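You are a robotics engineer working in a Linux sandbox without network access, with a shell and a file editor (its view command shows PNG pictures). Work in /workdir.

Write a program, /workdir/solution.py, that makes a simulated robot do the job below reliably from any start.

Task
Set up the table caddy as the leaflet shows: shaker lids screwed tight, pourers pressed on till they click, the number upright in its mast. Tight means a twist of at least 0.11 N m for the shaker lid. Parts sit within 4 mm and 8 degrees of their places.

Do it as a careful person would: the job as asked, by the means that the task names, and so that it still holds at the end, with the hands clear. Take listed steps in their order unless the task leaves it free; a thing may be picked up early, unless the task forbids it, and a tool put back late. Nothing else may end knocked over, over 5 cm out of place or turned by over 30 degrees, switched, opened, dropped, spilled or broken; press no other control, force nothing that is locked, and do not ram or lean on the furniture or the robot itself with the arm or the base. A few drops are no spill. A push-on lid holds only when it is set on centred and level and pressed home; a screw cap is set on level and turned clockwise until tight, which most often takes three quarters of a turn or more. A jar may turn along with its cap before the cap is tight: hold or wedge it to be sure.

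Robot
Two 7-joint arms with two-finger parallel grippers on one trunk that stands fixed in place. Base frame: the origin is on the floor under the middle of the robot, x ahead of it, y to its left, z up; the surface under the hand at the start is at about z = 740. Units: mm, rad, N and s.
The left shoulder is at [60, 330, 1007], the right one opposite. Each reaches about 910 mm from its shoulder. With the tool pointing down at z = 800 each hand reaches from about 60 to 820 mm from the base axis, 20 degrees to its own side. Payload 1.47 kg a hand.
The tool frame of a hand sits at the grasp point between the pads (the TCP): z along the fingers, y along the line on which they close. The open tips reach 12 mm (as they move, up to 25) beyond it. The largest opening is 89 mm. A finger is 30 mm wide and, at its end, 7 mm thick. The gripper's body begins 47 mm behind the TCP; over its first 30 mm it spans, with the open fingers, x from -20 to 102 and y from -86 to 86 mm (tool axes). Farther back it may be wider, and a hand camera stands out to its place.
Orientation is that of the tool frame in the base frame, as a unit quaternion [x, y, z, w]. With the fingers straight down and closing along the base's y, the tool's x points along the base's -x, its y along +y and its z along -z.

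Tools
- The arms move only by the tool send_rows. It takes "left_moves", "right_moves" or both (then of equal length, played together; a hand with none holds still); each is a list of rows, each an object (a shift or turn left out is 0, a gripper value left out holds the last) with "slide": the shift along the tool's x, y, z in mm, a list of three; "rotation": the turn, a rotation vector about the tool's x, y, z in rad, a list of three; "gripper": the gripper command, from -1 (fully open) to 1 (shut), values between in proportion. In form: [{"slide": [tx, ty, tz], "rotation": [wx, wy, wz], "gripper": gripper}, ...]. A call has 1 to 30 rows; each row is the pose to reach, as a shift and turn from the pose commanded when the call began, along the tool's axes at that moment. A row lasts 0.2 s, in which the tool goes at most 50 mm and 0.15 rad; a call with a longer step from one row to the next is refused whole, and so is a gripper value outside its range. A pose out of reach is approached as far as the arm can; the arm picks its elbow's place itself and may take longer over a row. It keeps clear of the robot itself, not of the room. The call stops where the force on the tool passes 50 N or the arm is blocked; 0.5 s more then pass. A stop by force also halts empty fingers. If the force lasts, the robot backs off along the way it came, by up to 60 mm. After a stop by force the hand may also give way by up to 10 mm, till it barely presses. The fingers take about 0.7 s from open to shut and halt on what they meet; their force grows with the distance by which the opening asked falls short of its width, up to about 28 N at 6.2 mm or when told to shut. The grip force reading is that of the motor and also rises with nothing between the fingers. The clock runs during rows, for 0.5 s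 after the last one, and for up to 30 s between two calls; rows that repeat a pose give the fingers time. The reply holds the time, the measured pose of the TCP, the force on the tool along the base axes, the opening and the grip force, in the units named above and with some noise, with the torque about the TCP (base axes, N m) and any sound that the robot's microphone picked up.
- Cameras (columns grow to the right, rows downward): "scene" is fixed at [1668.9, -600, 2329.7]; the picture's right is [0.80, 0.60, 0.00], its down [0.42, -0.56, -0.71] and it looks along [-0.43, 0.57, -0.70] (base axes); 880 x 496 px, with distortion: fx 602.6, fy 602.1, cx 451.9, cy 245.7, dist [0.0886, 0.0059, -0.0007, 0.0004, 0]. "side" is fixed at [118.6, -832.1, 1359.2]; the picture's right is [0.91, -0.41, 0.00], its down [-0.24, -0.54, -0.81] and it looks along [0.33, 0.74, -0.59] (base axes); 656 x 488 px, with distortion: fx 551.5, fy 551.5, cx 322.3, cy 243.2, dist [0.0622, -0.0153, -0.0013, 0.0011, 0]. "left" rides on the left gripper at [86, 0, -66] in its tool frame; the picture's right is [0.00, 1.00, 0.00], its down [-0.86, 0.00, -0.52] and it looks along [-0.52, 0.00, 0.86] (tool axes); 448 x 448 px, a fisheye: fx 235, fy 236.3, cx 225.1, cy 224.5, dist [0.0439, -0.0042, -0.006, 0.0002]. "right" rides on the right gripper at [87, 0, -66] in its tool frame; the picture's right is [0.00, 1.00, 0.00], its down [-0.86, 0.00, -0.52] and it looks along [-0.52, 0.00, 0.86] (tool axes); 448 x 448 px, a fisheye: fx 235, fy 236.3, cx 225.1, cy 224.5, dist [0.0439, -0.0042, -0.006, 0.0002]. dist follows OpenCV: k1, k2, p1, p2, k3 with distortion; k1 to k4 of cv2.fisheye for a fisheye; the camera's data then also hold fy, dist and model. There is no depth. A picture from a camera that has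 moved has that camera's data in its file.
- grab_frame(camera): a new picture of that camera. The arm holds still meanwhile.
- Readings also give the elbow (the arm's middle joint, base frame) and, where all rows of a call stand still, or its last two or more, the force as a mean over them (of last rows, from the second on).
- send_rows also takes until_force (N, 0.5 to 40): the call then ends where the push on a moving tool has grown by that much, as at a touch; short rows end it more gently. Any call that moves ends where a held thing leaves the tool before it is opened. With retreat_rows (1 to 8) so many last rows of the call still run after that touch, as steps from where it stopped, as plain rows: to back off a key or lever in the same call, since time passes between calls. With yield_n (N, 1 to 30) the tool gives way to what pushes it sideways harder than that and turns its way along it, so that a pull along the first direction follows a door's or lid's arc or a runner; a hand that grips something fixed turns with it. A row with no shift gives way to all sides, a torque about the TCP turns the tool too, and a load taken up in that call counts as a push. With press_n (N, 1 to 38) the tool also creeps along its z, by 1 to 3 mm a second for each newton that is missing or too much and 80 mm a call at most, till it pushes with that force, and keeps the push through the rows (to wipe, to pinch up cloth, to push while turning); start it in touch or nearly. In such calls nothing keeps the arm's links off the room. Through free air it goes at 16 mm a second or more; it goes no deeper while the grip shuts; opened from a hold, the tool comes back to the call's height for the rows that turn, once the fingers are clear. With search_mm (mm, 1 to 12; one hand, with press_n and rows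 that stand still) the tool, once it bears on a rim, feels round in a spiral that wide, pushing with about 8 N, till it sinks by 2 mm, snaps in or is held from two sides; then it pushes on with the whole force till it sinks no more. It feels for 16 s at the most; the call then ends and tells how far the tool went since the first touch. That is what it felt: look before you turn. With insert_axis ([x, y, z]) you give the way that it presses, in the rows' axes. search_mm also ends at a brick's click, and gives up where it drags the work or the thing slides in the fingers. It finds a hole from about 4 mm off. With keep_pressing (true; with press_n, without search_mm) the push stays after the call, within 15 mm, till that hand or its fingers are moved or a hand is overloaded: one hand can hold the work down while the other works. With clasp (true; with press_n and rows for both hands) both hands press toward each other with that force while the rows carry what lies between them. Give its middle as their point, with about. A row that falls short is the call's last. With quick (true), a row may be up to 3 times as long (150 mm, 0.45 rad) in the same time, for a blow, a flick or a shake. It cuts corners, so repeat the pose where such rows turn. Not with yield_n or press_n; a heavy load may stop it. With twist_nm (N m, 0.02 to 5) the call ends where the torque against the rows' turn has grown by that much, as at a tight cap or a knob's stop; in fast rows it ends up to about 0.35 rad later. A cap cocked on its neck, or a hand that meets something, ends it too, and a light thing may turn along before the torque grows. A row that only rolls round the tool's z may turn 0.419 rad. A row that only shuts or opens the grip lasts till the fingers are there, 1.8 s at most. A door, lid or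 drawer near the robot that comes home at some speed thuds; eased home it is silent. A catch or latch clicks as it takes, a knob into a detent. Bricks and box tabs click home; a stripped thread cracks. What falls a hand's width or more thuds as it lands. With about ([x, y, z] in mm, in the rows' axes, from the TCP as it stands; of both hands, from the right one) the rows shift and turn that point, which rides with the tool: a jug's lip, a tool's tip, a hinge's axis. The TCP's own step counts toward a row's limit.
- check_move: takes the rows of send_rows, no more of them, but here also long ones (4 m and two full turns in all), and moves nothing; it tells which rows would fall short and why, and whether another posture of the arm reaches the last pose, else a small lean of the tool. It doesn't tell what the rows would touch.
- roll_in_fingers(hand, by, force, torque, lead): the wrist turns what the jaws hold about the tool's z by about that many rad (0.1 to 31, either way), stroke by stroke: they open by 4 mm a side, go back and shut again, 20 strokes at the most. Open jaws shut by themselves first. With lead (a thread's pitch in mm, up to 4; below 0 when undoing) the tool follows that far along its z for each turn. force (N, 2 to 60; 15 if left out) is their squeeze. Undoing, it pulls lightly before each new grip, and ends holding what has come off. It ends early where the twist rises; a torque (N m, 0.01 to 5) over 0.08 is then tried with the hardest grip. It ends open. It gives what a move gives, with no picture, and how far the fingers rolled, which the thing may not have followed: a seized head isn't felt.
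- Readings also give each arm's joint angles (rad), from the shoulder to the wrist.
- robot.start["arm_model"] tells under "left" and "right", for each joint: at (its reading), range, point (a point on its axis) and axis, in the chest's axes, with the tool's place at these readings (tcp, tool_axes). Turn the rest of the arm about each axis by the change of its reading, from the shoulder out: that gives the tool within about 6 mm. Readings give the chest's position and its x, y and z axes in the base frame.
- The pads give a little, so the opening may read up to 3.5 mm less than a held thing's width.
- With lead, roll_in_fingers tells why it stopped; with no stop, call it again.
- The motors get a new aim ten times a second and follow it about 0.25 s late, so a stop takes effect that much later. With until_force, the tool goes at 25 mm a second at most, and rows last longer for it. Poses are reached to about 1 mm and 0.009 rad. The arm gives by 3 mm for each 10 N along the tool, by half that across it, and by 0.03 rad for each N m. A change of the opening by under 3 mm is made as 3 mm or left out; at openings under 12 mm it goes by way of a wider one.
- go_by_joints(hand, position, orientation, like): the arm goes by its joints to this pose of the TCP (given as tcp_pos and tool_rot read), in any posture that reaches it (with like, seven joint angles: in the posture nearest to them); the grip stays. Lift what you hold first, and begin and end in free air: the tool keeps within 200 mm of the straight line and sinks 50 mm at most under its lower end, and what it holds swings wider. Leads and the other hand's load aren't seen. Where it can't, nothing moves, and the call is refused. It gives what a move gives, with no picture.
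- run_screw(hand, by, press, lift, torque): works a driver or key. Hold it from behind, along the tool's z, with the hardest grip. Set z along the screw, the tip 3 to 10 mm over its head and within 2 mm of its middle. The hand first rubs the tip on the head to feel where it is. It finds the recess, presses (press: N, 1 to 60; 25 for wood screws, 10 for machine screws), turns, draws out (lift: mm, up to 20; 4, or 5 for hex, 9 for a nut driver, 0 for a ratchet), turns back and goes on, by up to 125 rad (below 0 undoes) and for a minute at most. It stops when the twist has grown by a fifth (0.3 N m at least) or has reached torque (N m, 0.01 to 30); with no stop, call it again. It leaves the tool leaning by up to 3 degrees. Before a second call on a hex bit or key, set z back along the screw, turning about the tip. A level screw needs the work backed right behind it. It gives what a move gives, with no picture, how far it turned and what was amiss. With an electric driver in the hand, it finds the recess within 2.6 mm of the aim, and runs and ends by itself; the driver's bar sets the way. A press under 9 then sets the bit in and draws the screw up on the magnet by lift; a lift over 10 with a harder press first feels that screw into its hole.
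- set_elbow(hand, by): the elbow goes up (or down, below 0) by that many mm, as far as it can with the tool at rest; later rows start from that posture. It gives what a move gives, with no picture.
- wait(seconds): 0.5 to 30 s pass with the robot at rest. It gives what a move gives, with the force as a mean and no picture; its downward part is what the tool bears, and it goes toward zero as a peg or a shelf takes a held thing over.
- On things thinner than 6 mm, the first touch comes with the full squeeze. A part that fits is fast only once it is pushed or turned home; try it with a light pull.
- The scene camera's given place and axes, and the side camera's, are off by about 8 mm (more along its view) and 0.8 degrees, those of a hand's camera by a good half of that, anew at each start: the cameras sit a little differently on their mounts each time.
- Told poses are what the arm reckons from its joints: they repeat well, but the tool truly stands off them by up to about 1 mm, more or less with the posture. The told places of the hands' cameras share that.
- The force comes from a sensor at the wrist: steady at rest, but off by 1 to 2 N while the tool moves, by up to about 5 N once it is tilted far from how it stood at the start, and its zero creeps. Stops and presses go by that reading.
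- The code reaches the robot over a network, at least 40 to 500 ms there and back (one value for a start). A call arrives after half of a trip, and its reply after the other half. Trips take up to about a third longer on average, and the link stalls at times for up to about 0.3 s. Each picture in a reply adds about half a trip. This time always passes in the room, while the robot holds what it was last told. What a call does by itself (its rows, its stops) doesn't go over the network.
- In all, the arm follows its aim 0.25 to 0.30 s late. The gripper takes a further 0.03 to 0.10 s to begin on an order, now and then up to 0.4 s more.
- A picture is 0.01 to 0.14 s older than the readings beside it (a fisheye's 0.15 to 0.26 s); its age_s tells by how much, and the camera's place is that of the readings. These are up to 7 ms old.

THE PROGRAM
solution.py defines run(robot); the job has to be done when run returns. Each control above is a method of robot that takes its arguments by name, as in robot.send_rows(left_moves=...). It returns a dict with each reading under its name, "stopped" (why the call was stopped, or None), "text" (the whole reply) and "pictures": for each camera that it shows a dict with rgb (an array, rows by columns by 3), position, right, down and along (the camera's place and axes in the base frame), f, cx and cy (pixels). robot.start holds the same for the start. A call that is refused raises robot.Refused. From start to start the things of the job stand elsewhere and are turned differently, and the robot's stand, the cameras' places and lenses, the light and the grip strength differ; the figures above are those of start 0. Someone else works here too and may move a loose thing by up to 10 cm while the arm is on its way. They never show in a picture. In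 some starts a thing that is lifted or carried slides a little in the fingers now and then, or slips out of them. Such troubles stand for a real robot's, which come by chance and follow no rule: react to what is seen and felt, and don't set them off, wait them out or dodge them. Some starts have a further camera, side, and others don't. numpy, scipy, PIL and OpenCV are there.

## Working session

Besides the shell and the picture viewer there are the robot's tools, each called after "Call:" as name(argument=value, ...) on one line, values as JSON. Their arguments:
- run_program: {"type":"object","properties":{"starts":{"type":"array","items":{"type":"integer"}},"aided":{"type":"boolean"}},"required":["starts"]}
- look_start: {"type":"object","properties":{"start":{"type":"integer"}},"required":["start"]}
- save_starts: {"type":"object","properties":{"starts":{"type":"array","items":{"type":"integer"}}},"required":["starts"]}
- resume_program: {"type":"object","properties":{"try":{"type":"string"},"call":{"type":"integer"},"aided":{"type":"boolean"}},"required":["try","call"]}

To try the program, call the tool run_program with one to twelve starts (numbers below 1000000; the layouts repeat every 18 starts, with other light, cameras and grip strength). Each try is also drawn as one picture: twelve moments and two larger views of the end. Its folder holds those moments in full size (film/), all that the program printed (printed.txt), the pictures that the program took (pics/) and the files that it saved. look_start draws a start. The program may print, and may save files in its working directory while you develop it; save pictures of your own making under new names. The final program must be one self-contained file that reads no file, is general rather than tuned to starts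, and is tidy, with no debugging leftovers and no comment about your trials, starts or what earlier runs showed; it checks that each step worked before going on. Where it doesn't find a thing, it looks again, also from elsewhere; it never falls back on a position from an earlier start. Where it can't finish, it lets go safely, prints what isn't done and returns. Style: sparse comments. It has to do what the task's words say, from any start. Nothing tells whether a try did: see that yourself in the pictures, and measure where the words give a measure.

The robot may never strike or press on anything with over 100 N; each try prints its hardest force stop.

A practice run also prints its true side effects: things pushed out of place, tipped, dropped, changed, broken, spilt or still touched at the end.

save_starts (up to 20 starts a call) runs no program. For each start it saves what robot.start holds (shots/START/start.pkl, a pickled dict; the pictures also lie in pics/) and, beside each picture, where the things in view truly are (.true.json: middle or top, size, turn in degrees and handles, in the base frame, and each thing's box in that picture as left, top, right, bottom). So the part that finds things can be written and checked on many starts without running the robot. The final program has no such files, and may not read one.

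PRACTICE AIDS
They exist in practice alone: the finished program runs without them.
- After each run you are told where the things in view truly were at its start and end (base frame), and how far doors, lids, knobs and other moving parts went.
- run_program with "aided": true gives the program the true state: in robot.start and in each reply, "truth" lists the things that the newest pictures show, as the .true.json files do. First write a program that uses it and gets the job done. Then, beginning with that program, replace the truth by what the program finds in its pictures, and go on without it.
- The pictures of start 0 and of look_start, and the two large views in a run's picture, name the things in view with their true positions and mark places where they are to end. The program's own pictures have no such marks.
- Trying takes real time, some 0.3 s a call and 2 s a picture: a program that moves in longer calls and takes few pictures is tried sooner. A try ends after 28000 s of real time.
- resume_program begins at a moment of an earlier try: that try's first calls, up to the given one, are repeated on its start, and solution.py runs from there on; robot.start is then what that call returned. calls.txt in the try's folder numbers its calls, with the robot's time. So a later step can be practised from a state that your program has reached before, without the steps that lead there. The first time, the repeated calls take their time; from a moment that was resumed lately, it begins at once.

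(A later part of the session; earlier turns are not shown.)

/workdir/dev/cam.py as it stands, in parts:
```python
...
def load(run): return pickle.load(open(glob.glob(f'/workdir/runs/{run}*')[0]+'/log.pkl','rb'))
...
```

View /workdir/v/a.png

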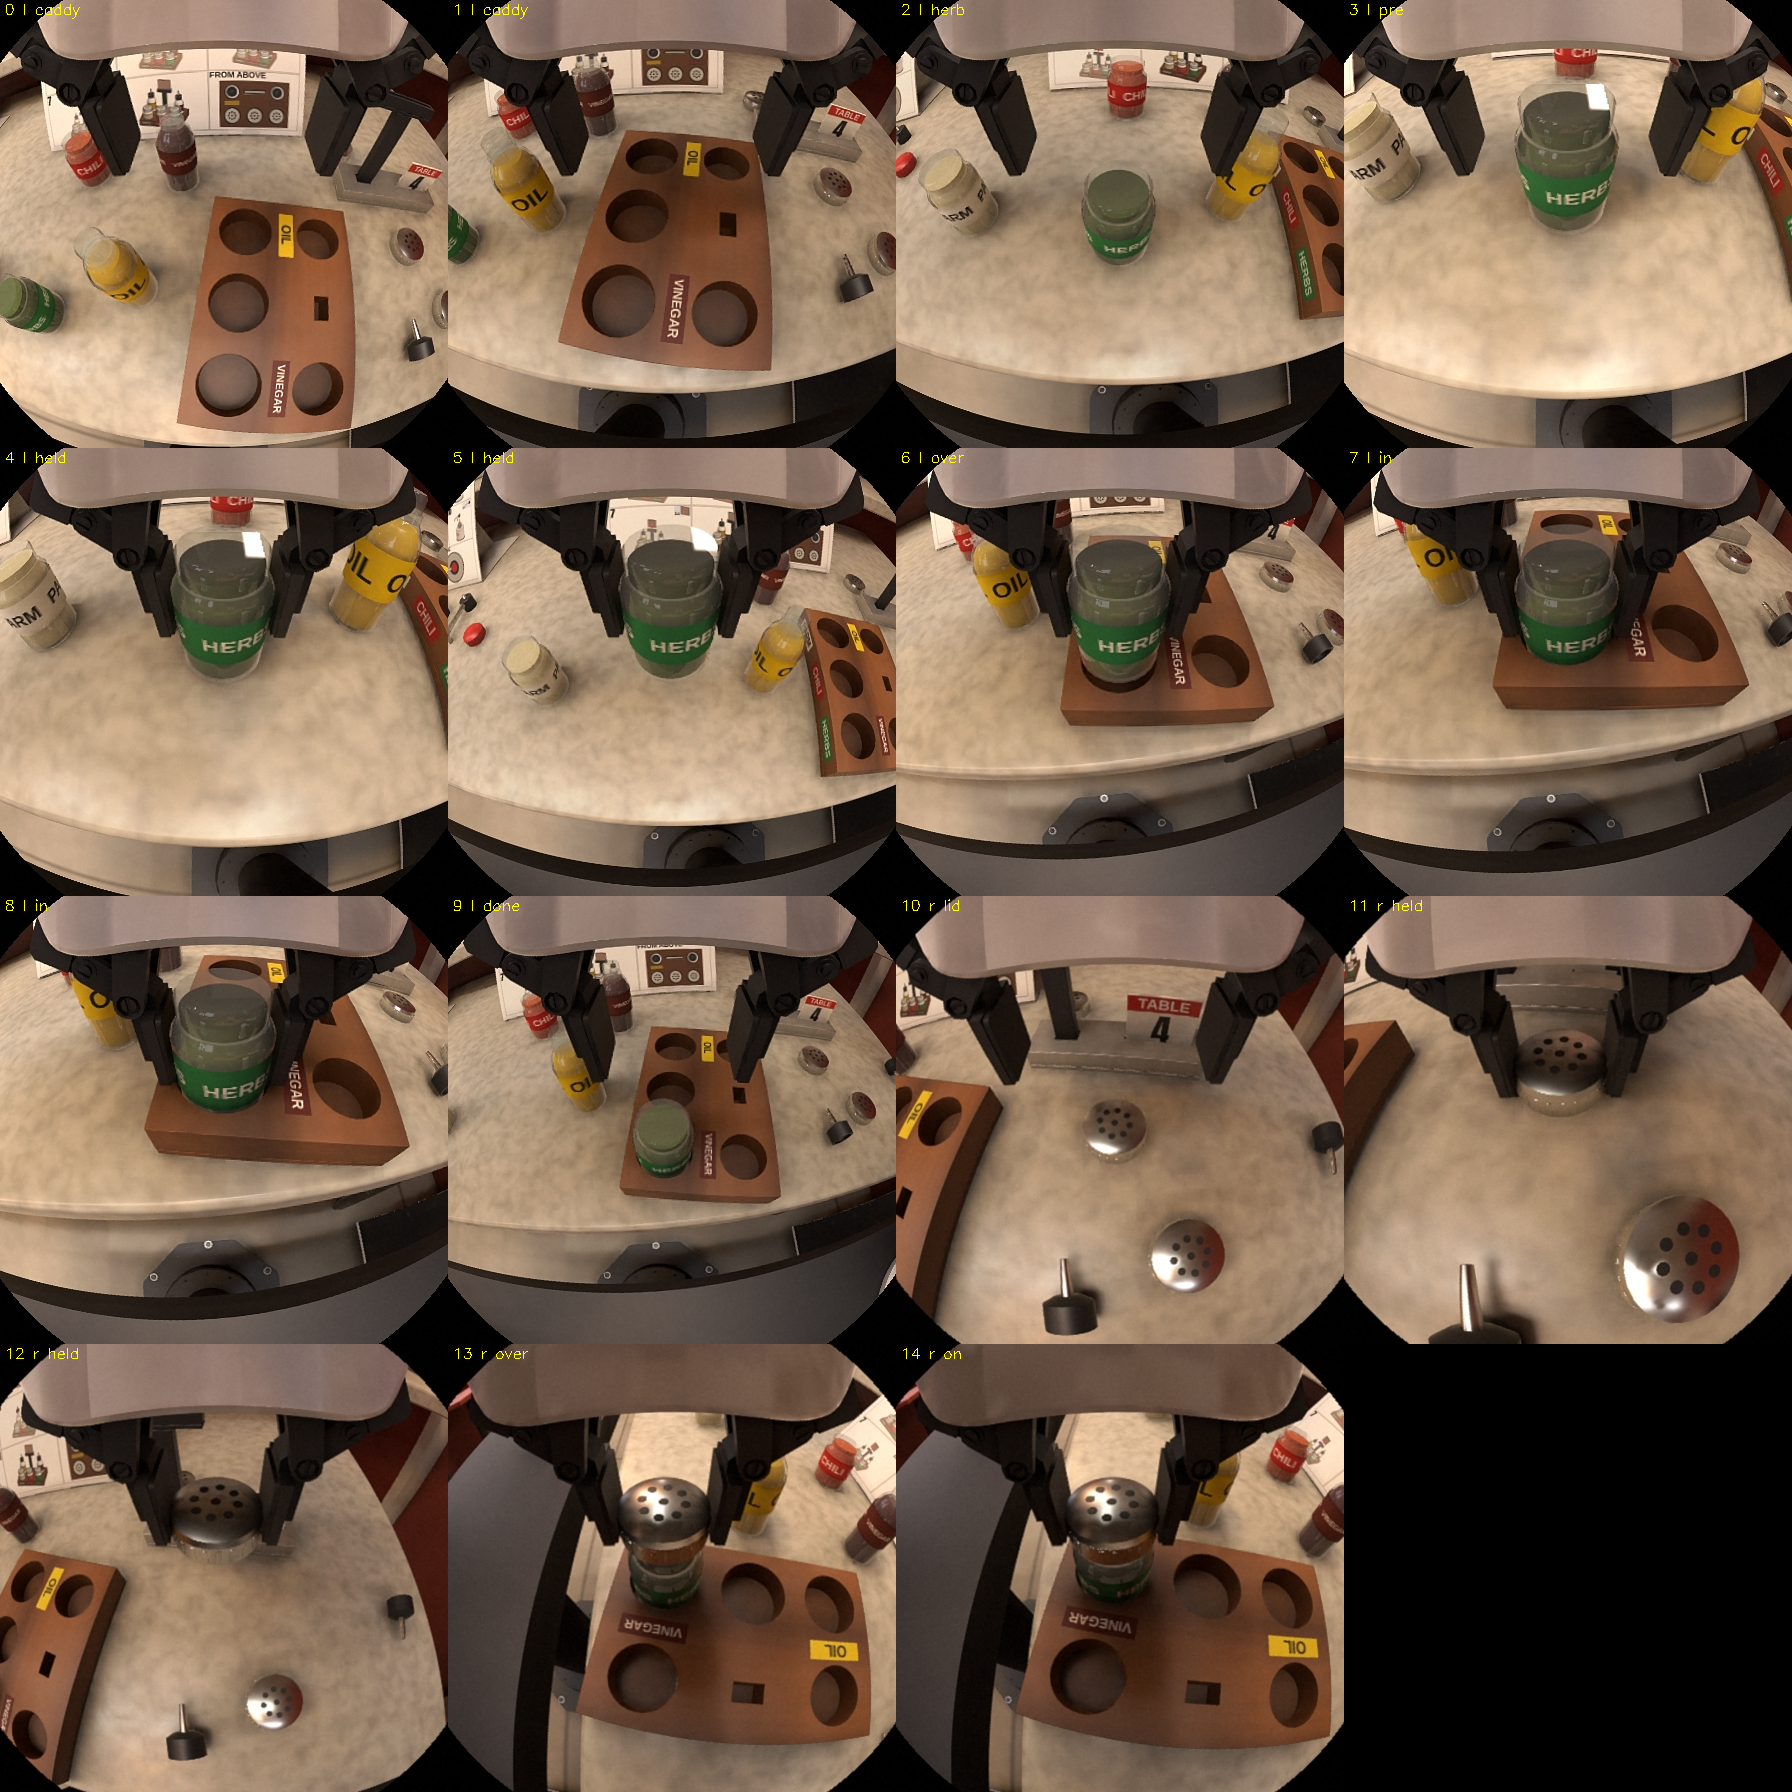

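```bash
cd /workdir && ls -la . dev runs && cat dev/xlib.py && cat dev/e4.py && cat dev/cam.py
```

```text
.:
total 52
drwxr-xr-x  8 agent agent 4096 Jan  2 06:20 .
drwxr-xr-x 22 root  root  4096 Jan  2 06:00 ..
drwxr-xr-x  2 agent agent 4096 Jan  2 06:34 dev
-rw-r--r--  1 agent agent 1022 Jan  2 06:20 lm.py
-rw-r--r--  1 agent agent  731 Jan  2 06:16 mont.py
drwxr-xr-x  2 agent agent 4096 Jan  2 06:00 pics
drwxr-xr-x 10 agent agent 4096 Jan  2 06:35 runs
drwxr-xr-x 20 agent agent 4096 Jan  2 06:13 shots
-rw-r--r--  1 agent agent 4966 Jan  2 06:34 solution.py
drwxr-xr-x  3 agent agent 4096 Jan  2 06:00 start0
-rw-r--r--  1 agent agent  732 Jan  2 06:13 tool_truth.py
drwxr-xr-x  2 agent agent 4096 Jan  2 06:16 v

dev:
total 44
drwxr-xr-x 2 agent agent 4096 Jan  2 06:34 .
drwxr-xr-x 8 agent agent 4096 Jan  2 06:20 ..
-rw-r--r-- 1 agent agent 2730 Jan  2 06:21 ba.py
-rw-r--r-- 1 agent agent 1995 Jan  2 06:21 cam.py
-rw-r--r-- 1 agent agent 2276 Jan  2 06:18 e1.py
-rw-r--r-- 1 agent agent 1593 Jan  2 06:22 e2.py
-rw-r--r-- 1 agent agent 1160 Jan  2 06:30 e3.py
-rw-r--r-- 1 agent agent 1358 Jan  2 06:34 e4.py
-rw-r--r-- 1 agent agent 1658 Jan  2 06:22 m1.py
-rw-r--r-- 1 agent agent  686 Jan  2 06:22 m2.py
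-rw-r--r-- 1 agent agent 3608 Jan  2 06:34 xlib.py

runs:
total 40
drwxr-xr-x 10 agent agent 4096 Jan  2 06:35 .
drwxr-xr-x  8 agent agent 4096 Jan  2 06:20 ..
drwxr-xr-x  3 agent agent 4096 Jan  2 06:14 002_start2
drwxr-xr-x  4 agent agent 4096 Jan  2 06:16 003_start0
drwxr-xr-x  4 agent agent 4096 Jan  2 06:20 004_start0
drwxr-xr-x  4 agent agent 4096 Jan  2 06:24 005_start0
drwxr-xr-x  4 agent agent 4096 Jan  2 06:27 006_start0
drwxr-xr-x  4 agent agent 4096 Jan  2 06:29 007_start0
drwxr-xr-x  4 agent agent 4096 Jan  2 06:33 008_start0
drwxr-xr-x  4 agent agent 4096 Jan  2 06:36 009_start0
import numpy as np, pickle
from scipy.spatial.transform import Rotation as Rot
np.set_printoptions(precision=2,suppress=True,linewidth=200)
DOWN=np.diag([-1.,1,-1])
def Rz(a): return Rot.from_euler('z',a,degrees=True).as_matrix()
def Ry(a): return Rot.from_euler('y',a,degrees=True).as_matrix()
def Rx(a): return Rot.from_euler('x',a,degrees=True).as_matrix()
def gcmd(w): return float(np.clip(1-2*w/88.8,-1,1))
class X:
    def __init__(s,robot):
        s.robot=robot; s.r=robot.start; s.log=[]; s.truth=robot.start.get('truth'); s.cmd={h:s.pose(h) for h in('left','right')}
    def pose(s,h): return np.array(s.r[h+'_tcp_pos'],float), Rot.from_quat(s.r[h+'_tool_rot']).as_matrix()
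    def show(s,h,tag=''):
        r=s.r
        extra={k:v for k,v in r.items() if not(k.startswith(('left_','right_','chest')) or k in('text','pictures','truth','clock','stopped') or 'joints allow' in k or k.startswith('stopped in'))}
        print(f"{tag:10s} t={r['clock']} {h[0]} p={r[h+'_tcp_pos']} F={r[h+'_ft_force']} T={r[h+'_wrist_torque']} w={r[h+'_grip_width']} gf={r[h+'_grip_force']} j7={r[h+'_joint angles'][6]}",(r['stopped'] or '')[:70],extra or '')
    def rows(s,h,rows,tag='',**kw):
        s.r=s.robot.send_rows(**{h+'_moves':rows},**kw); s.show(h,tag)
        p0,R0=s.cmd[h]
        if s.r['stopped'] or any(k in kw for k in('press_n','yield_n')) or 'about' in kw: s.cmd[h]=s.pose(h)
        else: s.cmd[h]=(p0+R0@np.array(rows[-1].get('slide',[0,0,0])),R0@Rot.from_rotvec(rows[-1].get('rotation',[0,0,0])).as_matrix())
        if np.linalg.norm(s.cmd[h][0]-s.pose(h)[0])>8: s.cmd[h]=s.pose(h)
        return s.r
    def go(s,h,p,R=None,g=None,step=40,hold=1,tag='go',**kw):
        p0,R0=s.cmd[h]
        if R is None: R=R0
        d=R0.T@(np.array(p,float)-p0); w=Rot.from_matrix(R0.T@R).as_rotvec()
        n=int(max(1,np.ceil(np.linalg.norm(d)/step),np.ceil(np.linalg.norm(w)/.13)))
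        rows=[dict(slide=list(d*(i+1)/n),rotation=list(w*(i+1)/n)) for i in range(n)]
        rows+=[dict(rows[-1]) for _ in range(hold)]
        if g is not None:
            for r in rows: r['gripper']=gcmd(g)
        return s.rows(h,rows,tag,**kw)
    def exact(s,h,p,R=None,**kw):
        R=s.cmd[h][1] if R is None else R
        s.go(h,p,R,**kw)
        for i in range(2):
            q,Q=s.pose(h)
            if np.linalg.norm(q-p)<.3 and Rot.from_matrix(Q.T@R).magnitude()<.004: break
            s.cmd[h]=(q,Q); s.go(h,p,R,tag='fix')
    def grip(s,h,w): return s.rows(h,[dict(gripper=gcmd(w))],'grip')
    def call(s,h,name,**kw):
        s.r=getattr(s.robot,name)(**kw); s.show(h,name); s.cmd[h]=s.pose(h); return s.r
    def snap(s,c,tag='',names=()):
        r=s.robot.grab_frame(camera=c); s.truth=r.get('truth',s.truth)
        s.log.append(dict(cam=c,tag=tag,pic=r['pictures'][c],state={k:v for k,v in s.r.items() if k not in('pictures','truth','text')},truth=r.get('truth')))
        for t in s.truth or []:
            if any(n in t['name'] for n in names) and 'leaflet' not in t['name'] and (t['name'] not in('shaker lid',) or t['centre'][2]>752 or 'ALL' in names): print('       ',t['name'],t['centre'],'yaw',t['yaw'],'tilt',t['tilt'],t['foot_top_z'])
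        return r['pictures'][c]
    def thing(s,name,near=None):
        c=[t for t in s.truth if t['name']==name]
        if near is not None: c.sort(key=lambda t:np.linalg.norm(np.array(t['centre'][:2])-np.array(near[:2])))
        return c[0]
    def save(s): pickle.dump(s.log,open('log.pkl','wb'))
def cad(t,u,v):
    return np.array(t['centre'][:2]+[0.])+Rz(t['yaw'])@np.array([u,v,0.])
def at(p,z): return np.array([p[0],p[1],z],float)
def run(robot):
    x=X(robot); h='left'; N=['oil','pourer']
    x.go('right',[400,-400,1000])
    x.go(h,[370,25,900],DOWN); x.snap(h,'oil',N)
    c=x.thing('table caddy'); t=x.thing('oil cruet')
    x.exact(h,at(t['centre'],815),g=70); x.grip(h,0); x.snap(h,'held')
    x.go(h,at(t['centre'],930)); w=cad(c,-68,37)
    x.go(h,at(w,930),Rz(-7)@DOWN); x.exact(h,at(w,855)); x.snap(h,'over',['oil','caddy'])
    c=x.thing('table caddy');w=cad(c,-68,37)
    x.go(h,at(w,810),step=3,until_force=5); x.snap(h,'in',['oil','caddy'])
    x.grip(h,60); x.go(h,at(w,930)); x.snap(h,'done',['oil','caddy'])
    x.go(h,[400,250,1000],DOWN,g=88.8)
    h='right'; th=55
    x.go(h,[383,-478,900],Rz(168)@DOWN); x.snap(h,'pourer',N); t=x.thing('pourer',[383,-478]); o=x.thing('oil cruet')
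    R=Rz(t['yaw'])@Ry(th)@DOWN; a=Rz(t['yaw'])[:,0]; off=np.array([-7,0,12.]); cap=np.array(t['centre'])-13*a
    p=cap-R@off
    x.go(h,p+[0,0,60],R,g=55); x.snap(h,'pre',N); x.exact(h,p); x.snap(h,'pre'); x.grip(h,0); x.snap(h,'held',N)
    x.go(h,p+[0,0,180]); x.snap(h,'held',N)
    x.go(h,[383,-400,950],Rz(90)@DOWN)
    R=Rz(45)@Ry(th-90)@DOWN
    x.go(h,at(o['centre'],930)-R@off,R); x.snap(h,'over',N)
    x.exact(h,at(o['centre'],855+8+6)-R@off,R); x.snap(h,'over',N); x.snap('side')
    x.go(h,at(o['centre'],840)-R@off,step=2,until_force=3); x.snap(h,'on',N)
    x.save()
import numpy as np, cv2, pickle, glob
from scipy.spatial.transform import Rotation as Rot
from scipy.optimize import least_squares
np.set_printoptions(precision=2,suppress=True,linewidth=200)
def load(run): return pickle.load(open(glob.glob(f'/workdir/runs/{run}*')[0]+'/log.pkl','rb'))
class V:
    def __init__(s,pic,c=np.zeros(6)):
        s.pic=pic; s.rgb=pic['rgb']; A=np.array([pic['right'],pic['down'],pic['along']],float).T
        U,_,Vt=np.linalg.svd(A); s.R0=U@Vt; s.p0=np.array(pic['position'],float); s.k=np.array(pic['dist']); s.f=np.array([pic['f'],pic['fy']]); s.c=np.array([pic['cx'],pic['cy']]); s.set(c)
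    def set(s,c):
        s.p=s.p0+s.R0@c[:3]; s.R=s.R0@Rot.from_rotvec(np.array(c[3:6])/100).as_matrix(); return s
    def proj(s,P):
        q=(np.asarray(P,float)-s.p)@s.R; r=np.hypot(q[...,0],q[...,1])+1e-9; t=np.arctan2(r,q[...,2]); t2=t*t; k=s.k
        td=t*(1+t2*(k[0]+t2*(k[1]+t2*(k[2]+t2*k[3])))); td=np.where(t>1.35,3,td)
        return q[...,:2]*(td/r)[...,None]*s.f+s.c
    def ray(s,uv):
        m=(np.asarray(uv,float)-s.c)/s.f; td=np.hypot(m[...,0],m[...,1])+1e-9; t=td.copy(); k=s.k
        for _ in range(8):
            t2=t*t; t=td/(1+t2*(k[0]+t2*(k[1]+t2*(k[2]+t2*k[3]))))
        return np.concatenate([m*(np.sin(t)/td)[...,None],np.cos(t)[...,None]],-1)@s.R.T
    def hit(s,uv,z):
        d=s.ray(uv); return s.p+d*((z-s.p[2])/d[...,2])[...,None]
    def rect(s,o,ex,ey,n,m,img=None):
        j,i=np.meshgrid(np.arange(n),np.arange(m)); P=np.asarray(o,float)+j[...,None]*np.asarray(ex,float)+i[...,None]*np.asarray(ey,float)
        uv=s.proj(P).astype(np.float32)
        return cv2.remap(s.rgb if img is None else img,uv[...,0],uv[...,1],cv2.INTER_CUBIC)
def freemask():
    m=np.zeros((448,448),np.uint8); cv2.circle(m,(224,224),235,1,-1); m[350:]=0
    cv2.fillPoly(m,[np.array([[0,320],[70,300],[105,245],[150,245],[165,330],[165,448],[0,448]]),np.array([[448,320],[378,300],[343,245],[298,245],[283,330],[283,448],[448,448]])],0)
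    return m
```

```bash
cd /workdir && cat dev/ba.py && cat tool_truth.py && python tool_truth.py 0 && cat shots/0/pics/000_left.true.json | head -80
```

```text
from cam import *
import sys,time
def matches(vs,z=740,res=1.0,x0=200,y0=-550,n=500,m=900,half=20,srch=12):
    M=freemask(); ims=[]
    for v in vs:
        g=np.log(cv2.cvtColor(v.rgb,cv2.COLOR_RGB2GRAY).astype(np.float32)+8)
        r=v.rect([x0,y0,z],[res,0,0],[0,res,0],n,m,g); k=v.rect([x0,y0,z],[res,0,0],[0,res,0],n,m,M.astype(np.float32))>.9
        j,i=np.meshgrid(np.arange(n),np.arange(m)); d=np.hypot(x0+j*res-v.p[0],y0+i*res-v.p[1]); k&=d<1.2*(v.p[2]-z)
        r=cv2.GaussianBlur(r,(0,0),1.2)-cv2.GaussianBlur(r,(0,0),6)
        bad=cv2.dilate((abs(r)>.12).astype(np.uint8),np.ones((5,5)))>0
        ims.append((r,k,bad))
    out=[]
    for a in range(len(vs)):
        for b in range(a+1,len(vs)):
            for i in range(half+srch,m-half-srch,30):
                for j in range(half+srch,n-half-srch,30):
                    A=np.s_[i-half:i+half+1,j-half:j+half+1]; B=np.s_[i-half-srch:i+half+srch+1,j-half-srch:j+half+srch+1]
                    if not(ims[a][1][A].all() and ims[b][1][A].all()) or ims[a][2][A].any() or ims[b][2][A].any(): continue
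                    c=cv2.matchTemplate(ims[b][0][B],ims[a][0][A],cv2.TM_CCOEFF_NORMED); _,mx,_,(u,w)=cv2.minMaxLoc(c)
                    if mx<.7 or min(u,w)==0 or max(u,w)==2*srch: continue
                    du=u-srch+.5*(c[w,u-1]-c[w,u+1])/(c[w,u-1]-2*mx+c[w,u+1]); dw=w-srch+.5*(c[w-1,u]-c[w+1,u])/(c[w-1,u]-2*mx+c[w+1,u])
                    out.append((a,b,vs[a].proj([x0+j*res,y0+i*res,z]),vs[b].proj([x0+(j+du)*res,y0+(i+dw)*res,z]),mx))
    return out
def solve(vs,ms,c0,freez=True):
    a=np.array([m[0] for m in ms]);b=np.array([m[1] for m in ms]);ua=np.array([m[2] for m in ms]);ub=np.array([m[3] for m in ms])
    def res(c):
        Pa=np.zeros((len(a),3));Pb=Pa.copy()
        for i,v in enumerate(vs):
            v.set(c[:6]); Pa[a==i]=v.hit(ua[a==i],740+c[6]); Pb[b==i]=v.hit(ub[b==i],740+c[6])
        return np.r_[(Pa-Pb)[:,:2].ravel(),c[6]*(.01 if freez else 30)]
    r=least_squares(res,c0,loss='soft_l1',f_scale=.3); e=res(r.x)[:-1].reshape(-1,2)
    return r.x,e,a,b
if __name__=='__main__':
    L=load(sys.argv[1])
    for cam in('right','left'):
        idx=[i for i,e in enumerate(L) if e['cam']==cam and e['tag'] not in('finger','gripper','jarside')]
        vs=[V(L[i]['pic']) for i in idx]; c=np.zeros(7)
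        for it in range(3):
            ms=matches(vs,srch=14 if it==0 else 4); c,e,a,b=solve(vs,ms,c,False); print(cam,len(ms),c,'rms',np.median(np.linalg.norm(e,axis=1)))
        c2,e2,_,_=solve(vs,ms,c,True); print(' free z',c2,np.median(np.linalg.norm(e2,axis=1)))
        for i in range(len(vs)):
            ee=np.r_[e[a==i],-e[b==i]]
            if len(ee): print('   ',idx[i],len(ee),np.median(ee,0),ee.std(0))
import json,glob,pickle,sys
for s in (map(int,sys.argv[1:]) if len(sys.argv)>1 else range(18)):
    d=pickle.load(open(f'shots/{s}/start.pkl','rb'))
    print('== start',s,'L',d['left_tcp_pos'],d['left_tool_rot'],'R',d['right_tcp_pos'],d['right_tool_rot'],list(d['pictures']),d['chest position'], 'scene',d['pictures']['scene']['position'])
    seen={}
    for f in glob.glob(f'shots/{s}/pics/*.true.json'):
        for t in json.load(open(f))['things']:
            seen[(t['name'],tuple(t['centre']))]=t
    for k in sorted(seen):
        t=seen[k]; print('   %-18s'%t['name'],t['centre'],t['size'],t['yaw'],t['tilt'],t['foot_top_z'],{a:b for a,b in t.items() if a not in('name','centre','size','yaw','tilt','foot_top_z','box')})
== start 0 L [462.0, -26.1, 995.5] [0.0, 1.0, 0.0, 0.0] R [377.0, -349.7, 1091.1] [0.001, 1.0, 0.0, -0.001] ['scene', 'right', 'left', 'side'] [-0.0, -0.1, 1007.0] scene [1668.9 -600.  2329.7]
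   caddy leaflet      [692.0, 30.0, 873.0] [420.0, 193.0, 265.0] -88.0 0 [740.0, 1005.0] {}
   cheese shaker      [357.0, 268.0, 777.0] [48.0, 48.0, 74.0] 34.0 0 [740.0, 814.0] {}
   chili shaker       [524.0, 119.0, 777.0] [48.0, 48.0, 74.0] 66.0 0 [740.0, 814.0] {}
   herb shaker        [332.0, 129.0, 777.0] [48.0, 48.0, 74.0] -65.0 0 [740.0, 814.0] {}
   number holder      [499.0, -290.0, 751.0] [160.0, 50.0, 22.0] -96.0 0 [740.0, 762.0] {}
   number mast        [503.0, -245.0, 815.0] [68.0, 12.0, 141.0] -96.0 0 [745.0, 886.0] {}
   oil cruet          [370.0, 25.0, 793.0] [42.0, 42.0, 107.0] 67.0 0 [740.0, 847.0] {}
   pourer             [300.0, -265.0, 755.0] [30.0, 30.0, 42.0] 7.0 90 [740.0, 770.0] {}
   pourer             [383.0, -478.0, 755.0] [30.0, 30.0, 42.0] 168.0 90 [740.0, 770.0] {}
   shaker lid         [322.0, -335.0, 749.0] [47.0, 47.0, 18.0] -35.0 0 [740.0, 758.0] {}
   shaker lid         [410.0, -291.0, 749.0] [47.0, 47.0, 18.0] -101.0 0 [740.0, 758.0] {}
   shaker lid         [577.0, -235.0, 749.0] [47.0, 47.0, 18.0] 84.0 0 [740.0, 758.0] {}
   table caddy        [349.0, -108.0, 756.0] [210.0, 140.0, 32.0] 173.0 0 [740.0, 772.0] {}
   table number card  [494.0, -330.0, 776.0] [60.0, 3.0, 62.0] -96.0 0 [745.0, 807.0] {}
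   vinegar cruet      [510.0, -9.0, 793.0] [42.0, 42.0, 107.0] -47.0 0 [740.0, 847.0] {}
{"time_s": 0.0, "things": [{"name": "table caddy", "centre": [349.0, -108.0, 756.0], "size": [210.0, 140.0, 32.0], "yaw": 173.0, "tilt": 0, "foot_top_z": [740.0, 772.0], "box": [70, -16, 228, 172]}, {"name": "cheese shaker", "centre": [357.0, 268.0, 777.0], "size": [48.0, 48.0, 74.0], "yaw": 34.0, "tilt": 0, "foot_top_z": [740.0, 814.0], "box": [397, 83, 461, 139]}, {"name": "chili shaker", "centre": [524.0, 119.0, 777.0], "size": [48.0, 48.0, 74.0], "yaw": 66.0, "tilt": 0, "foot_top_z": [740.0, 814.0], "box": [304, 187, 349, 238]}, {"name": "herb shaker", "centre": [332.0, 129.0, 777.0], "size": [48.0, 48.0, 74.0], "yaw": -65.0, "tilt": 0, "foot_top_z": [740.0, 814.0], "box": [319, 42, 392, 102]}, {"name": "oil cruet", "centre": [370.0, 25.0, 793.0], "size": [42.0, 42.0, 107.0], "yaw": 67.0, "tilt": 0, "foot_top_z": [740.0, 847.0], "box": [248, 71, 298, 114]}, {"name": "vinegar cruet", "centre": [510.0, -9.0, 793.0], "size": [42.0, 42.0, 107.0], "yaw": -47.0, "tilt": 0, "foot_top_z": [740.0, 847.0], "box": [223, 178, 256, 237]}, {"name": "number mast", "centre": [503.0, -245.0, 815.0], "size": [68.0, 12.0, 141.0], "yaw": -96.0, "tilt": 0, "foot_top_z": [745.0, 886.0], "box": [15, 190, 91, 251]}, {"name": "table number card", "centre": [494.0, -330.0, 776.0], "size": [60.0, 3.0, 62.0], "yaw": -96.0, "tilt": 0, "foot_top_z": [745.0, 807.0], "box": [15, 188, 58, 208]}, {"name": "shaker lid", "centre": [322.0, -335.0, 749.0], "size": [47.0, 47.0, 18.0], "yaw": -35.0, "tilt": 0, "foot_top_z": [740.0, 758.0], "box": [6, 65, 46, 111]}, {"name": "shaker lid", "centre": [577.0, -235.0, 749.0], "size": [47.0, 47.0, 18.0], "yaw": 84.0, "tilt": 0, "foot_top_z": [740.0, 758.0], "box": [91, 217,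 119, 245]}, {"name": "shaker lid", "centre": [410.0, -291.0, 749.0], "size": [47.0, 47.0, 18.0], "yaw": -101.0, "tilt": 0, "foot_top_z": [740.0, 758.0], "box": [37, 119, 71, 156]}, {"name": "pourer", "centre": [300.0, -265.0, 755.0], "size": [30.0, 30.0, 42.0], "yaw": 7.0, "tilt": 90, "foot_top_z": [740.0, 770.0], "box": [31, 40, 70, 86]}, {"name": "pourer", "centre": [383.0, -478.0, 755.0], "size": [30.0, 30.0, 42.0], "yaw": 168.0, "tilt": 90, "foot_top_z": [740.0, 770.0], "box": [-27, 125, -6, 158]}, {"name": "caddy leaflet", "centre": [692.0, 30.0, 873.0], "size": [420.0, 193.0, 265.0], "yaw": -88.0, "tilt": 0, "foot_top_z": [740.0, 1005.0], "box": [104, 235, 410, 392]}, {"name": "number holder", "centre": [499.0, -290.0, 751.0], "size": [160.0, 50.0, 22.0], "yaw": -96.0, "tilt": 0, "foot_top_z": [740.0, 762.0], "box": [23, 165, 112, 214]}]}
```

View /workdir/start0/pics/000_side.png

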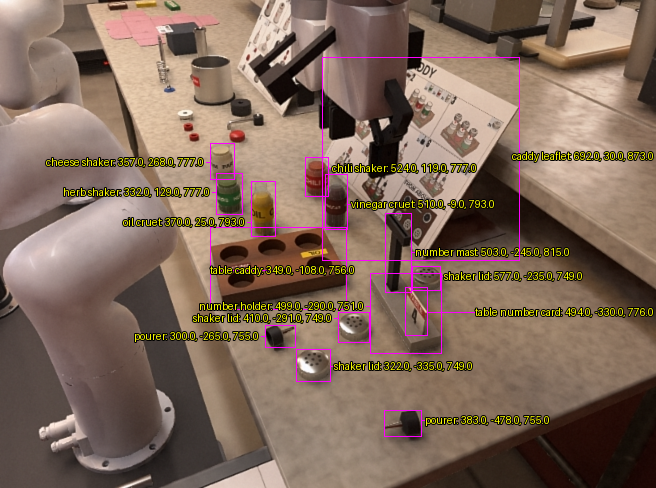

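```bash
cd /workdir && python -c "
import pickle,pprint
d=pickle.load(open('shots/0/start.pkl','rb'))
pprint.pprint(d['arm_model'],width=200)
print([k for k in d]); print({k:v for k,v in d['pictures']['left'].items() if k!='rgb'})
for s in range(18):
    d=pickle.load(open(f'shots/{s}/start.pkl','rb'))
    print(s,d['left_tcp_pos'],d['left_joint angles'],d['right_tcp_pos'],d['right_joint angles'],d['chest position'])
"; cat runs/009_start0/printed.txt | tail -30; cat runs/009_start0/calls.txt | tail -20
```

```text
{'left': {'at': [0.66654, 0.21014, 0.06545, 1.69908, -0.01484, 1.2329, -2.40576],
          'axis': [[0.0, 0.0, -1.0], [0.6183, 0.7859, 0.0], [-0.1639, 0.129, -0.978], [0.6672, 0.7448, -0.0136], [-0.6997, 0.6329, 0.3316], [0.6709, 0.7415, 0.0004], [-0.0001, -0.0004, 1.0]],
          'point': [[60.0, 330.0, 0.0], [60.0, 330.0, 0.0], [108.0, 292.2, 286.6], [146.2, 257.8, 275.6], [405.6, 24.7, 235.2], [405.6, 24.7, 235.2], [462.0, -26.3, 138.2]],
          'range': [[-3.05433, 3.05433], [-2.02458, 2.05949], [-3.05433, 3.05433], [-0.05236, 3.15905], [-3.05433, 3.05433], [-1.65806, 3.10669], [-3.05433, 3.05433]],
          'slides': [False, False, False, False, False, False, False],
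          'tcp': [462.0, -26.2, -11.6],
          'tool_axes': [[-1.0, -0.0003, -0.0001], [-0.0003, 1.0, 0.0004], [0.0001, 0.0004, -1.0]]},
 'right': {'at': [-0.9889, -0.71942, 0.61017, 2.15967, 0.38746, 1.60361, 2.65098],
           'axis': [[0.0, 0.0, 1.0], [0.8354, 0.5497, 0.0], [-0.3622, 0.5505, 0.7522], [0.4477, 0.8106, -0.3776], [0.881, -0.4721, 0.0312], [0.4723, 0.8814, 0.0001], [-0.0014, 0.0009, -1.0]],
           'point': [[60.0, -330.0, 0.0], [60.0, -330.0, 0.0], [-46.1, -168.7, 220.4], [-3.2, -179.2, 248.7], [310.4, -314.0, 331.2], [310.4, -314.0, 331.2], [377.3, -349.8, 234.0]],
           'range': [[-3.05433, 3.05433], [-2.02458, 2.05949], [-3.05433, 3.05433], [-0.05236, 3.15905], [-3.05433, 3.05433], [-1.65806, 3.10669], [-3.05433, 3.05433]],
           'slides': [False, False, False, False, False, False, False],
           'tcp': [377.1, -349.7, 84.2],
           'tool_axes': [[-1.0, 0.0013, 0.0014], [0.0013, 1.0, 0.0009], [-0.0014, 0.0009, -1.0]]}}
['stopped', 'text', 'clock', 'left_tcp_pos', 'left_tool_rot', 'left_ft_force', 'left_wrist_torque', 'left_grip_width', 'left_grip_force', 'left_joint angles', 'left_elbow', 'right_tcp_pos', 'right_tool_rot', 'right_ft_force', 'right_wrist_torque', 'right_grip_width', 'right_grip_force', 'right_joint angles', 'right_elbow', 'chest position', 'chest axes', 'pictures', 'arm_model']
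{'position': array([ 375.6,  -24.7, 1062. ]), 'right': array([-8.0e-04,  1.0e+00,  1.3e-03]), 'down': array([ 0.8557, -0.    ,  0.5173]), 'along': array([ 0.5173,  0.0015, -0.8557]), 'f': 235.0, 'cx': 225.1, 'cy': 224.5, 'fy': 236.3, 'dist': array([ 0.0439, -0.0042, -0.006 ,  0.0002]), 'model': 'fisheye', 'age_s': 0.188}
0 [462.0, -26.1, 995.5] [0.667, 0.209, 0.065, 1.7, -0.016, 1.232, -2.405] [377.0, -349.7, 1091.1] [-0.99, -0.719, 0.611, 2.159, 0.387, 1.604, 2.651] [-0.0, -0.1, 1007.0]
1 [452.2, 99.6, 1006.0] [0.475, -0.073, 0.054, 2.011, 0.005, 1.203, -2.613] [384.9, -257.5, 1059.6] [1.278, -0.756, -0.731, 2.213, -0.476, 1.543, -2.428] [0.0, 0.0, 1007.1]
2 [447.3, 119.5, 1012.0] [0.469, -0.122, 0.026, 2.046, 0.003, 1.218, -2.646] [388.4, -253.8, 1101.2] [1.319, -0.719, -0.712, 2.077, -0.45, 1.641, -2.429] [0.1, 0.0, 1007.0]
3 [386.3, 62.7, 1077.0] [0.579, -0.194, 0.094, 1.932, 0.019, 1.403, -2.471] [446.4, -296.1, 1039.4] [1.126, -0.503, -0.838, 2.128, -0.375, 1.384, -2.716] [0.0, -0.1, 1007.0]
4 [462.7, 12.2, 1032.1] [0.436, 0.119, 0.248, 1.714, -0.03, 1.311, -2.452] [423.6, -458.0, 1068.3] [-1.265, -0.459, 0.738, 2.059, 0.307, 1.442, 2.517] [-0.1, -0.1, 1006.9]
5 [388.3, 49.6, 1074.3] [0.569, -0.162, 0.126, 1.908, 0.021, 1.395, -2.452] [540.6, -350.0, 1011.6] [-1.768, -0.487, 1.48, 1.873, 0.499, 1.346, 2.719] [0.0, 0.0, 1007.0]
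6 [439.5, 146.0, 1006.6] [0.698, -0.188, -0.229, 2.124, -0.045, 1.203, -2.653] [492.3, -275.8, 988.1] [1.4, -0.346, -1.15, 2.105, -0.337, 1.204, -2.74] [0.1, -0.1, 1007.1]
7 [454.0, 91.6, 1043.2] [0.503, -0.065, 0.04, 1.894, 0.002, 1.312, -2.604] [462.7, -267.9, 994.8] [1.583, -0.728, -1.131, 2.152, -0.658, 1.396, -2.433] [0.1, 0.0, 1006.8]
8 [443.3, 131.8, 1016.1] [0.785, -0.159, -0.288, 2.065, -0.049, 1.232, -2.625] [411.1, -213.1, 1075.7] [1.377, -0.585, -0.782, 2.075, -0.401, 1.51, -2.429] [-0.1, -0.3, 1007.1]
9 [451.0, 105.2, 1021.5] [0.476, -0.091, 0.044, 1.986, 0.003, 1.248, -2.621] [400.6, -231.6, 1058.4] [1.335, -0.661, -0.77, 2.164, -0.443, 1.496, -2.423] [-0.1, -0.0, 1007.1]
10 [387.2, 60.2, 1085.6] [0.644, -0.187, 0.04, 1.901, 0.009, 1.424, -2.459] [392.8, -333.7, 1084.6] [1.005, -0.712, -0.686, 2.143, -0.428, 1.587, -2.698] [0.1, -0.2, 1007.1]
11 [446.1, 121.5, 1053.6] [0.717, -0.14, -0.206, 1.941, -0.03, 1.339, -2.625] [411.8, -211.6, 1035.9] [1.388, -0.6, -0.827, 2.183, -0.436, 1.408, -2.409] [-0.1, 0.0, 1007.0]
12 [461.9, -27.2, 1034.1] [0.545, 0.206, 0.206, 1.599, -0.042, 1.34, -2.386] [406.6, -358.5, 1061.4] [-0.993, -0.618, 0.674, 2.182, 0.372, 1.473, 2.69] [-0.0, -0.0, 1006.9]
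13 [435.9, 155.7, 1065.6] [0.698, -0.227, -0.234, 1.991, -0.054, 1.372, -2.66] [576.5, -311.5, 993.9] [1.995, -0.763, -1.541, 1.742, -0.768, 1.468, -2.576] [0.2, 0.1, 1007.0]
14 [451.9, 97.7, 1031.8] [0.482, -0.079, 0.051, 1.943, 0.005, 1.279, -2.613] [368.0, -280.6, 1095.6] [0.998, -0.7, -0.552, 2.162, -0.346, 1.6, -2.592] [0.2, 0.1, 1006.9]
15 [448.8, 113.1, 1010.9] [0.473, -0.106, 0.035, 2.033, 0.003, 1.215, -2.635] [463.8, -266.1, 1004.1] [1.6, -0.735, -1.124, 2.126, -0.656, 1.424, -2.426] [-0.3, 0.0, 1007.0]
16 [454.2, 91.0, 1034.1] [0.501, -0.061, 0.042, 1.916, 0.002, 1.286, -2.597] [382.5, -261.0, 1095.9] [1.3, -0.752, -0.703, 2.11, -0.459, 1.644, -2.429] [-0.1, 0.2, 1006.9]
17 [442.2, 137.0, 1042.7] [0.815, -0.183, -0.318, 2.009, -0.059, 1.307, -2.625] [374.5, -271.7, 1089.7] [1.274, -0.798, -0.691, 2.15, -0.475, 1.651, -2.431] [-0.1, -0.1, 1007.1]
go         t=51.8 r p=[382.3, -410.4, 949.0] F=[0.0, -0.1, 0.2] T=[0.02, 0.01, 0.01] w=29.7 gf=28.1 j7=3.058  {'right hand out of reach, approached as far as the arm can': 'row 1 (row 1: joint 6, 7 at its end (1 is at the shoulder); short by 24.0 mm and 0.105 rad)'}
        oil cruet [412.0, -154.0, 801.0] yaw 60.0 tilt 0 [748.0, 855.0]
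        pourer [300.0, -265.0, 755.0] yaw 7.0 tilt 90 [740.0, 770.0]
        pourer [380.0, -395.0, 946.0] yaw -84.0 tilt 43 [919.0, 973.0]
go         t=53.4 r p=[381.3, -409.5, 947.6] F=[0.1, -0.2, 0.1] T=[0.04, 0.01, 0.02] w=29.7 gf=27.4 j7=3.061  {'right hand out of reach, approached as far as the arm can': 'row 1 (row 1: joint 6, 7 at its end (1 is at the shoulder); short by 25.0 mm and 0.105 rad)'}
fix        t=54.5 r p=[380.6, -408.8, 947.6] F=[0.0, 0.1, -0.1] T=[-0.02, 0.02, 0.01] w=29.7 gf=28.0 j7=3.063  {'right hand out of reach, approached as far as the arm can': 'row 1 (row 1: joint 6, 7 at its end (1 is at the shoulder); short by 28.0 mm and 0.122 rad)'}
fix        t=55.5 r p=[380.0, -408.1, 946.5] F=[-0.3, 0.2, 0.0] T=[-0.04, -0.04, 0.0] w=29.7 gf=28.1 j7=3.058  {'right hand out of reach, approached as far as the arm can': 'row 1 (row 1: joint 6, 7 at its end (1 is at the shoulder); short by 28.0 mm and 0.122 rad)'}
        oil cruet [412.0, -154.0, 801.0] yaw 60.0 tilt 0 [748.0, 855.0]
        pourer [300.0, -265.0, 755.0] yaw 7.0 tilt 90 [740.0, 770.0]
        pourer [378.0, -393.0, 944.0] yaw -85.0 tilt 42 [917.0, 971.0]
Traceback (most recent call last):
  File "solution.py", line 80, in run
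    x.go(h,at(o['centre'],840)-R@off,step=2,until_force=3); x.snap(h,'on',N)
    ~~~~^^^^^^^^^^^^^^^^^^^^^^^^^^^^^^^^^^^^^^^^^^^^^^^^^^
  File "solution.py", line 33, in go
    return s.rows(h,rows,tag,**kw)
           ~~~~~~^^^^^^^^^^^^^^^^^
  File "solution.py", line 18, in rows
    s.r=s.robot.send_rows(**{h+'_moves':rows},**kw); s.show(h,tag)
        ~~~~~~~~~~~~~~~~~^^^^^^^^^^^^^^^^^^^^^^^^^^
Refused: the rows must be a list of 1 to 30 entries
19 33.7 s send_rows
20 34.0 s grab_frame
21 37.1 s send_rows
22 37.4 s grab_frame
23 39.1 s send_rows
24 40.4 s send_rows
25 41.7 s send_rows
26 42.0 s grab_frame
27 43.8 s send_rows
28 44.1 s grab_frame
29 46.8 s send_rows
30 47.2 s grab_frame
31 50.7 s send_rows
32 51.8 s send_rows
33 52.1 s grab_frame
34 53.4 s send_rows
35 54.5 s send_rows
36 55.5 s send_rows
37 55.9 s grab_frame
38 56.4 s grab_frame
```

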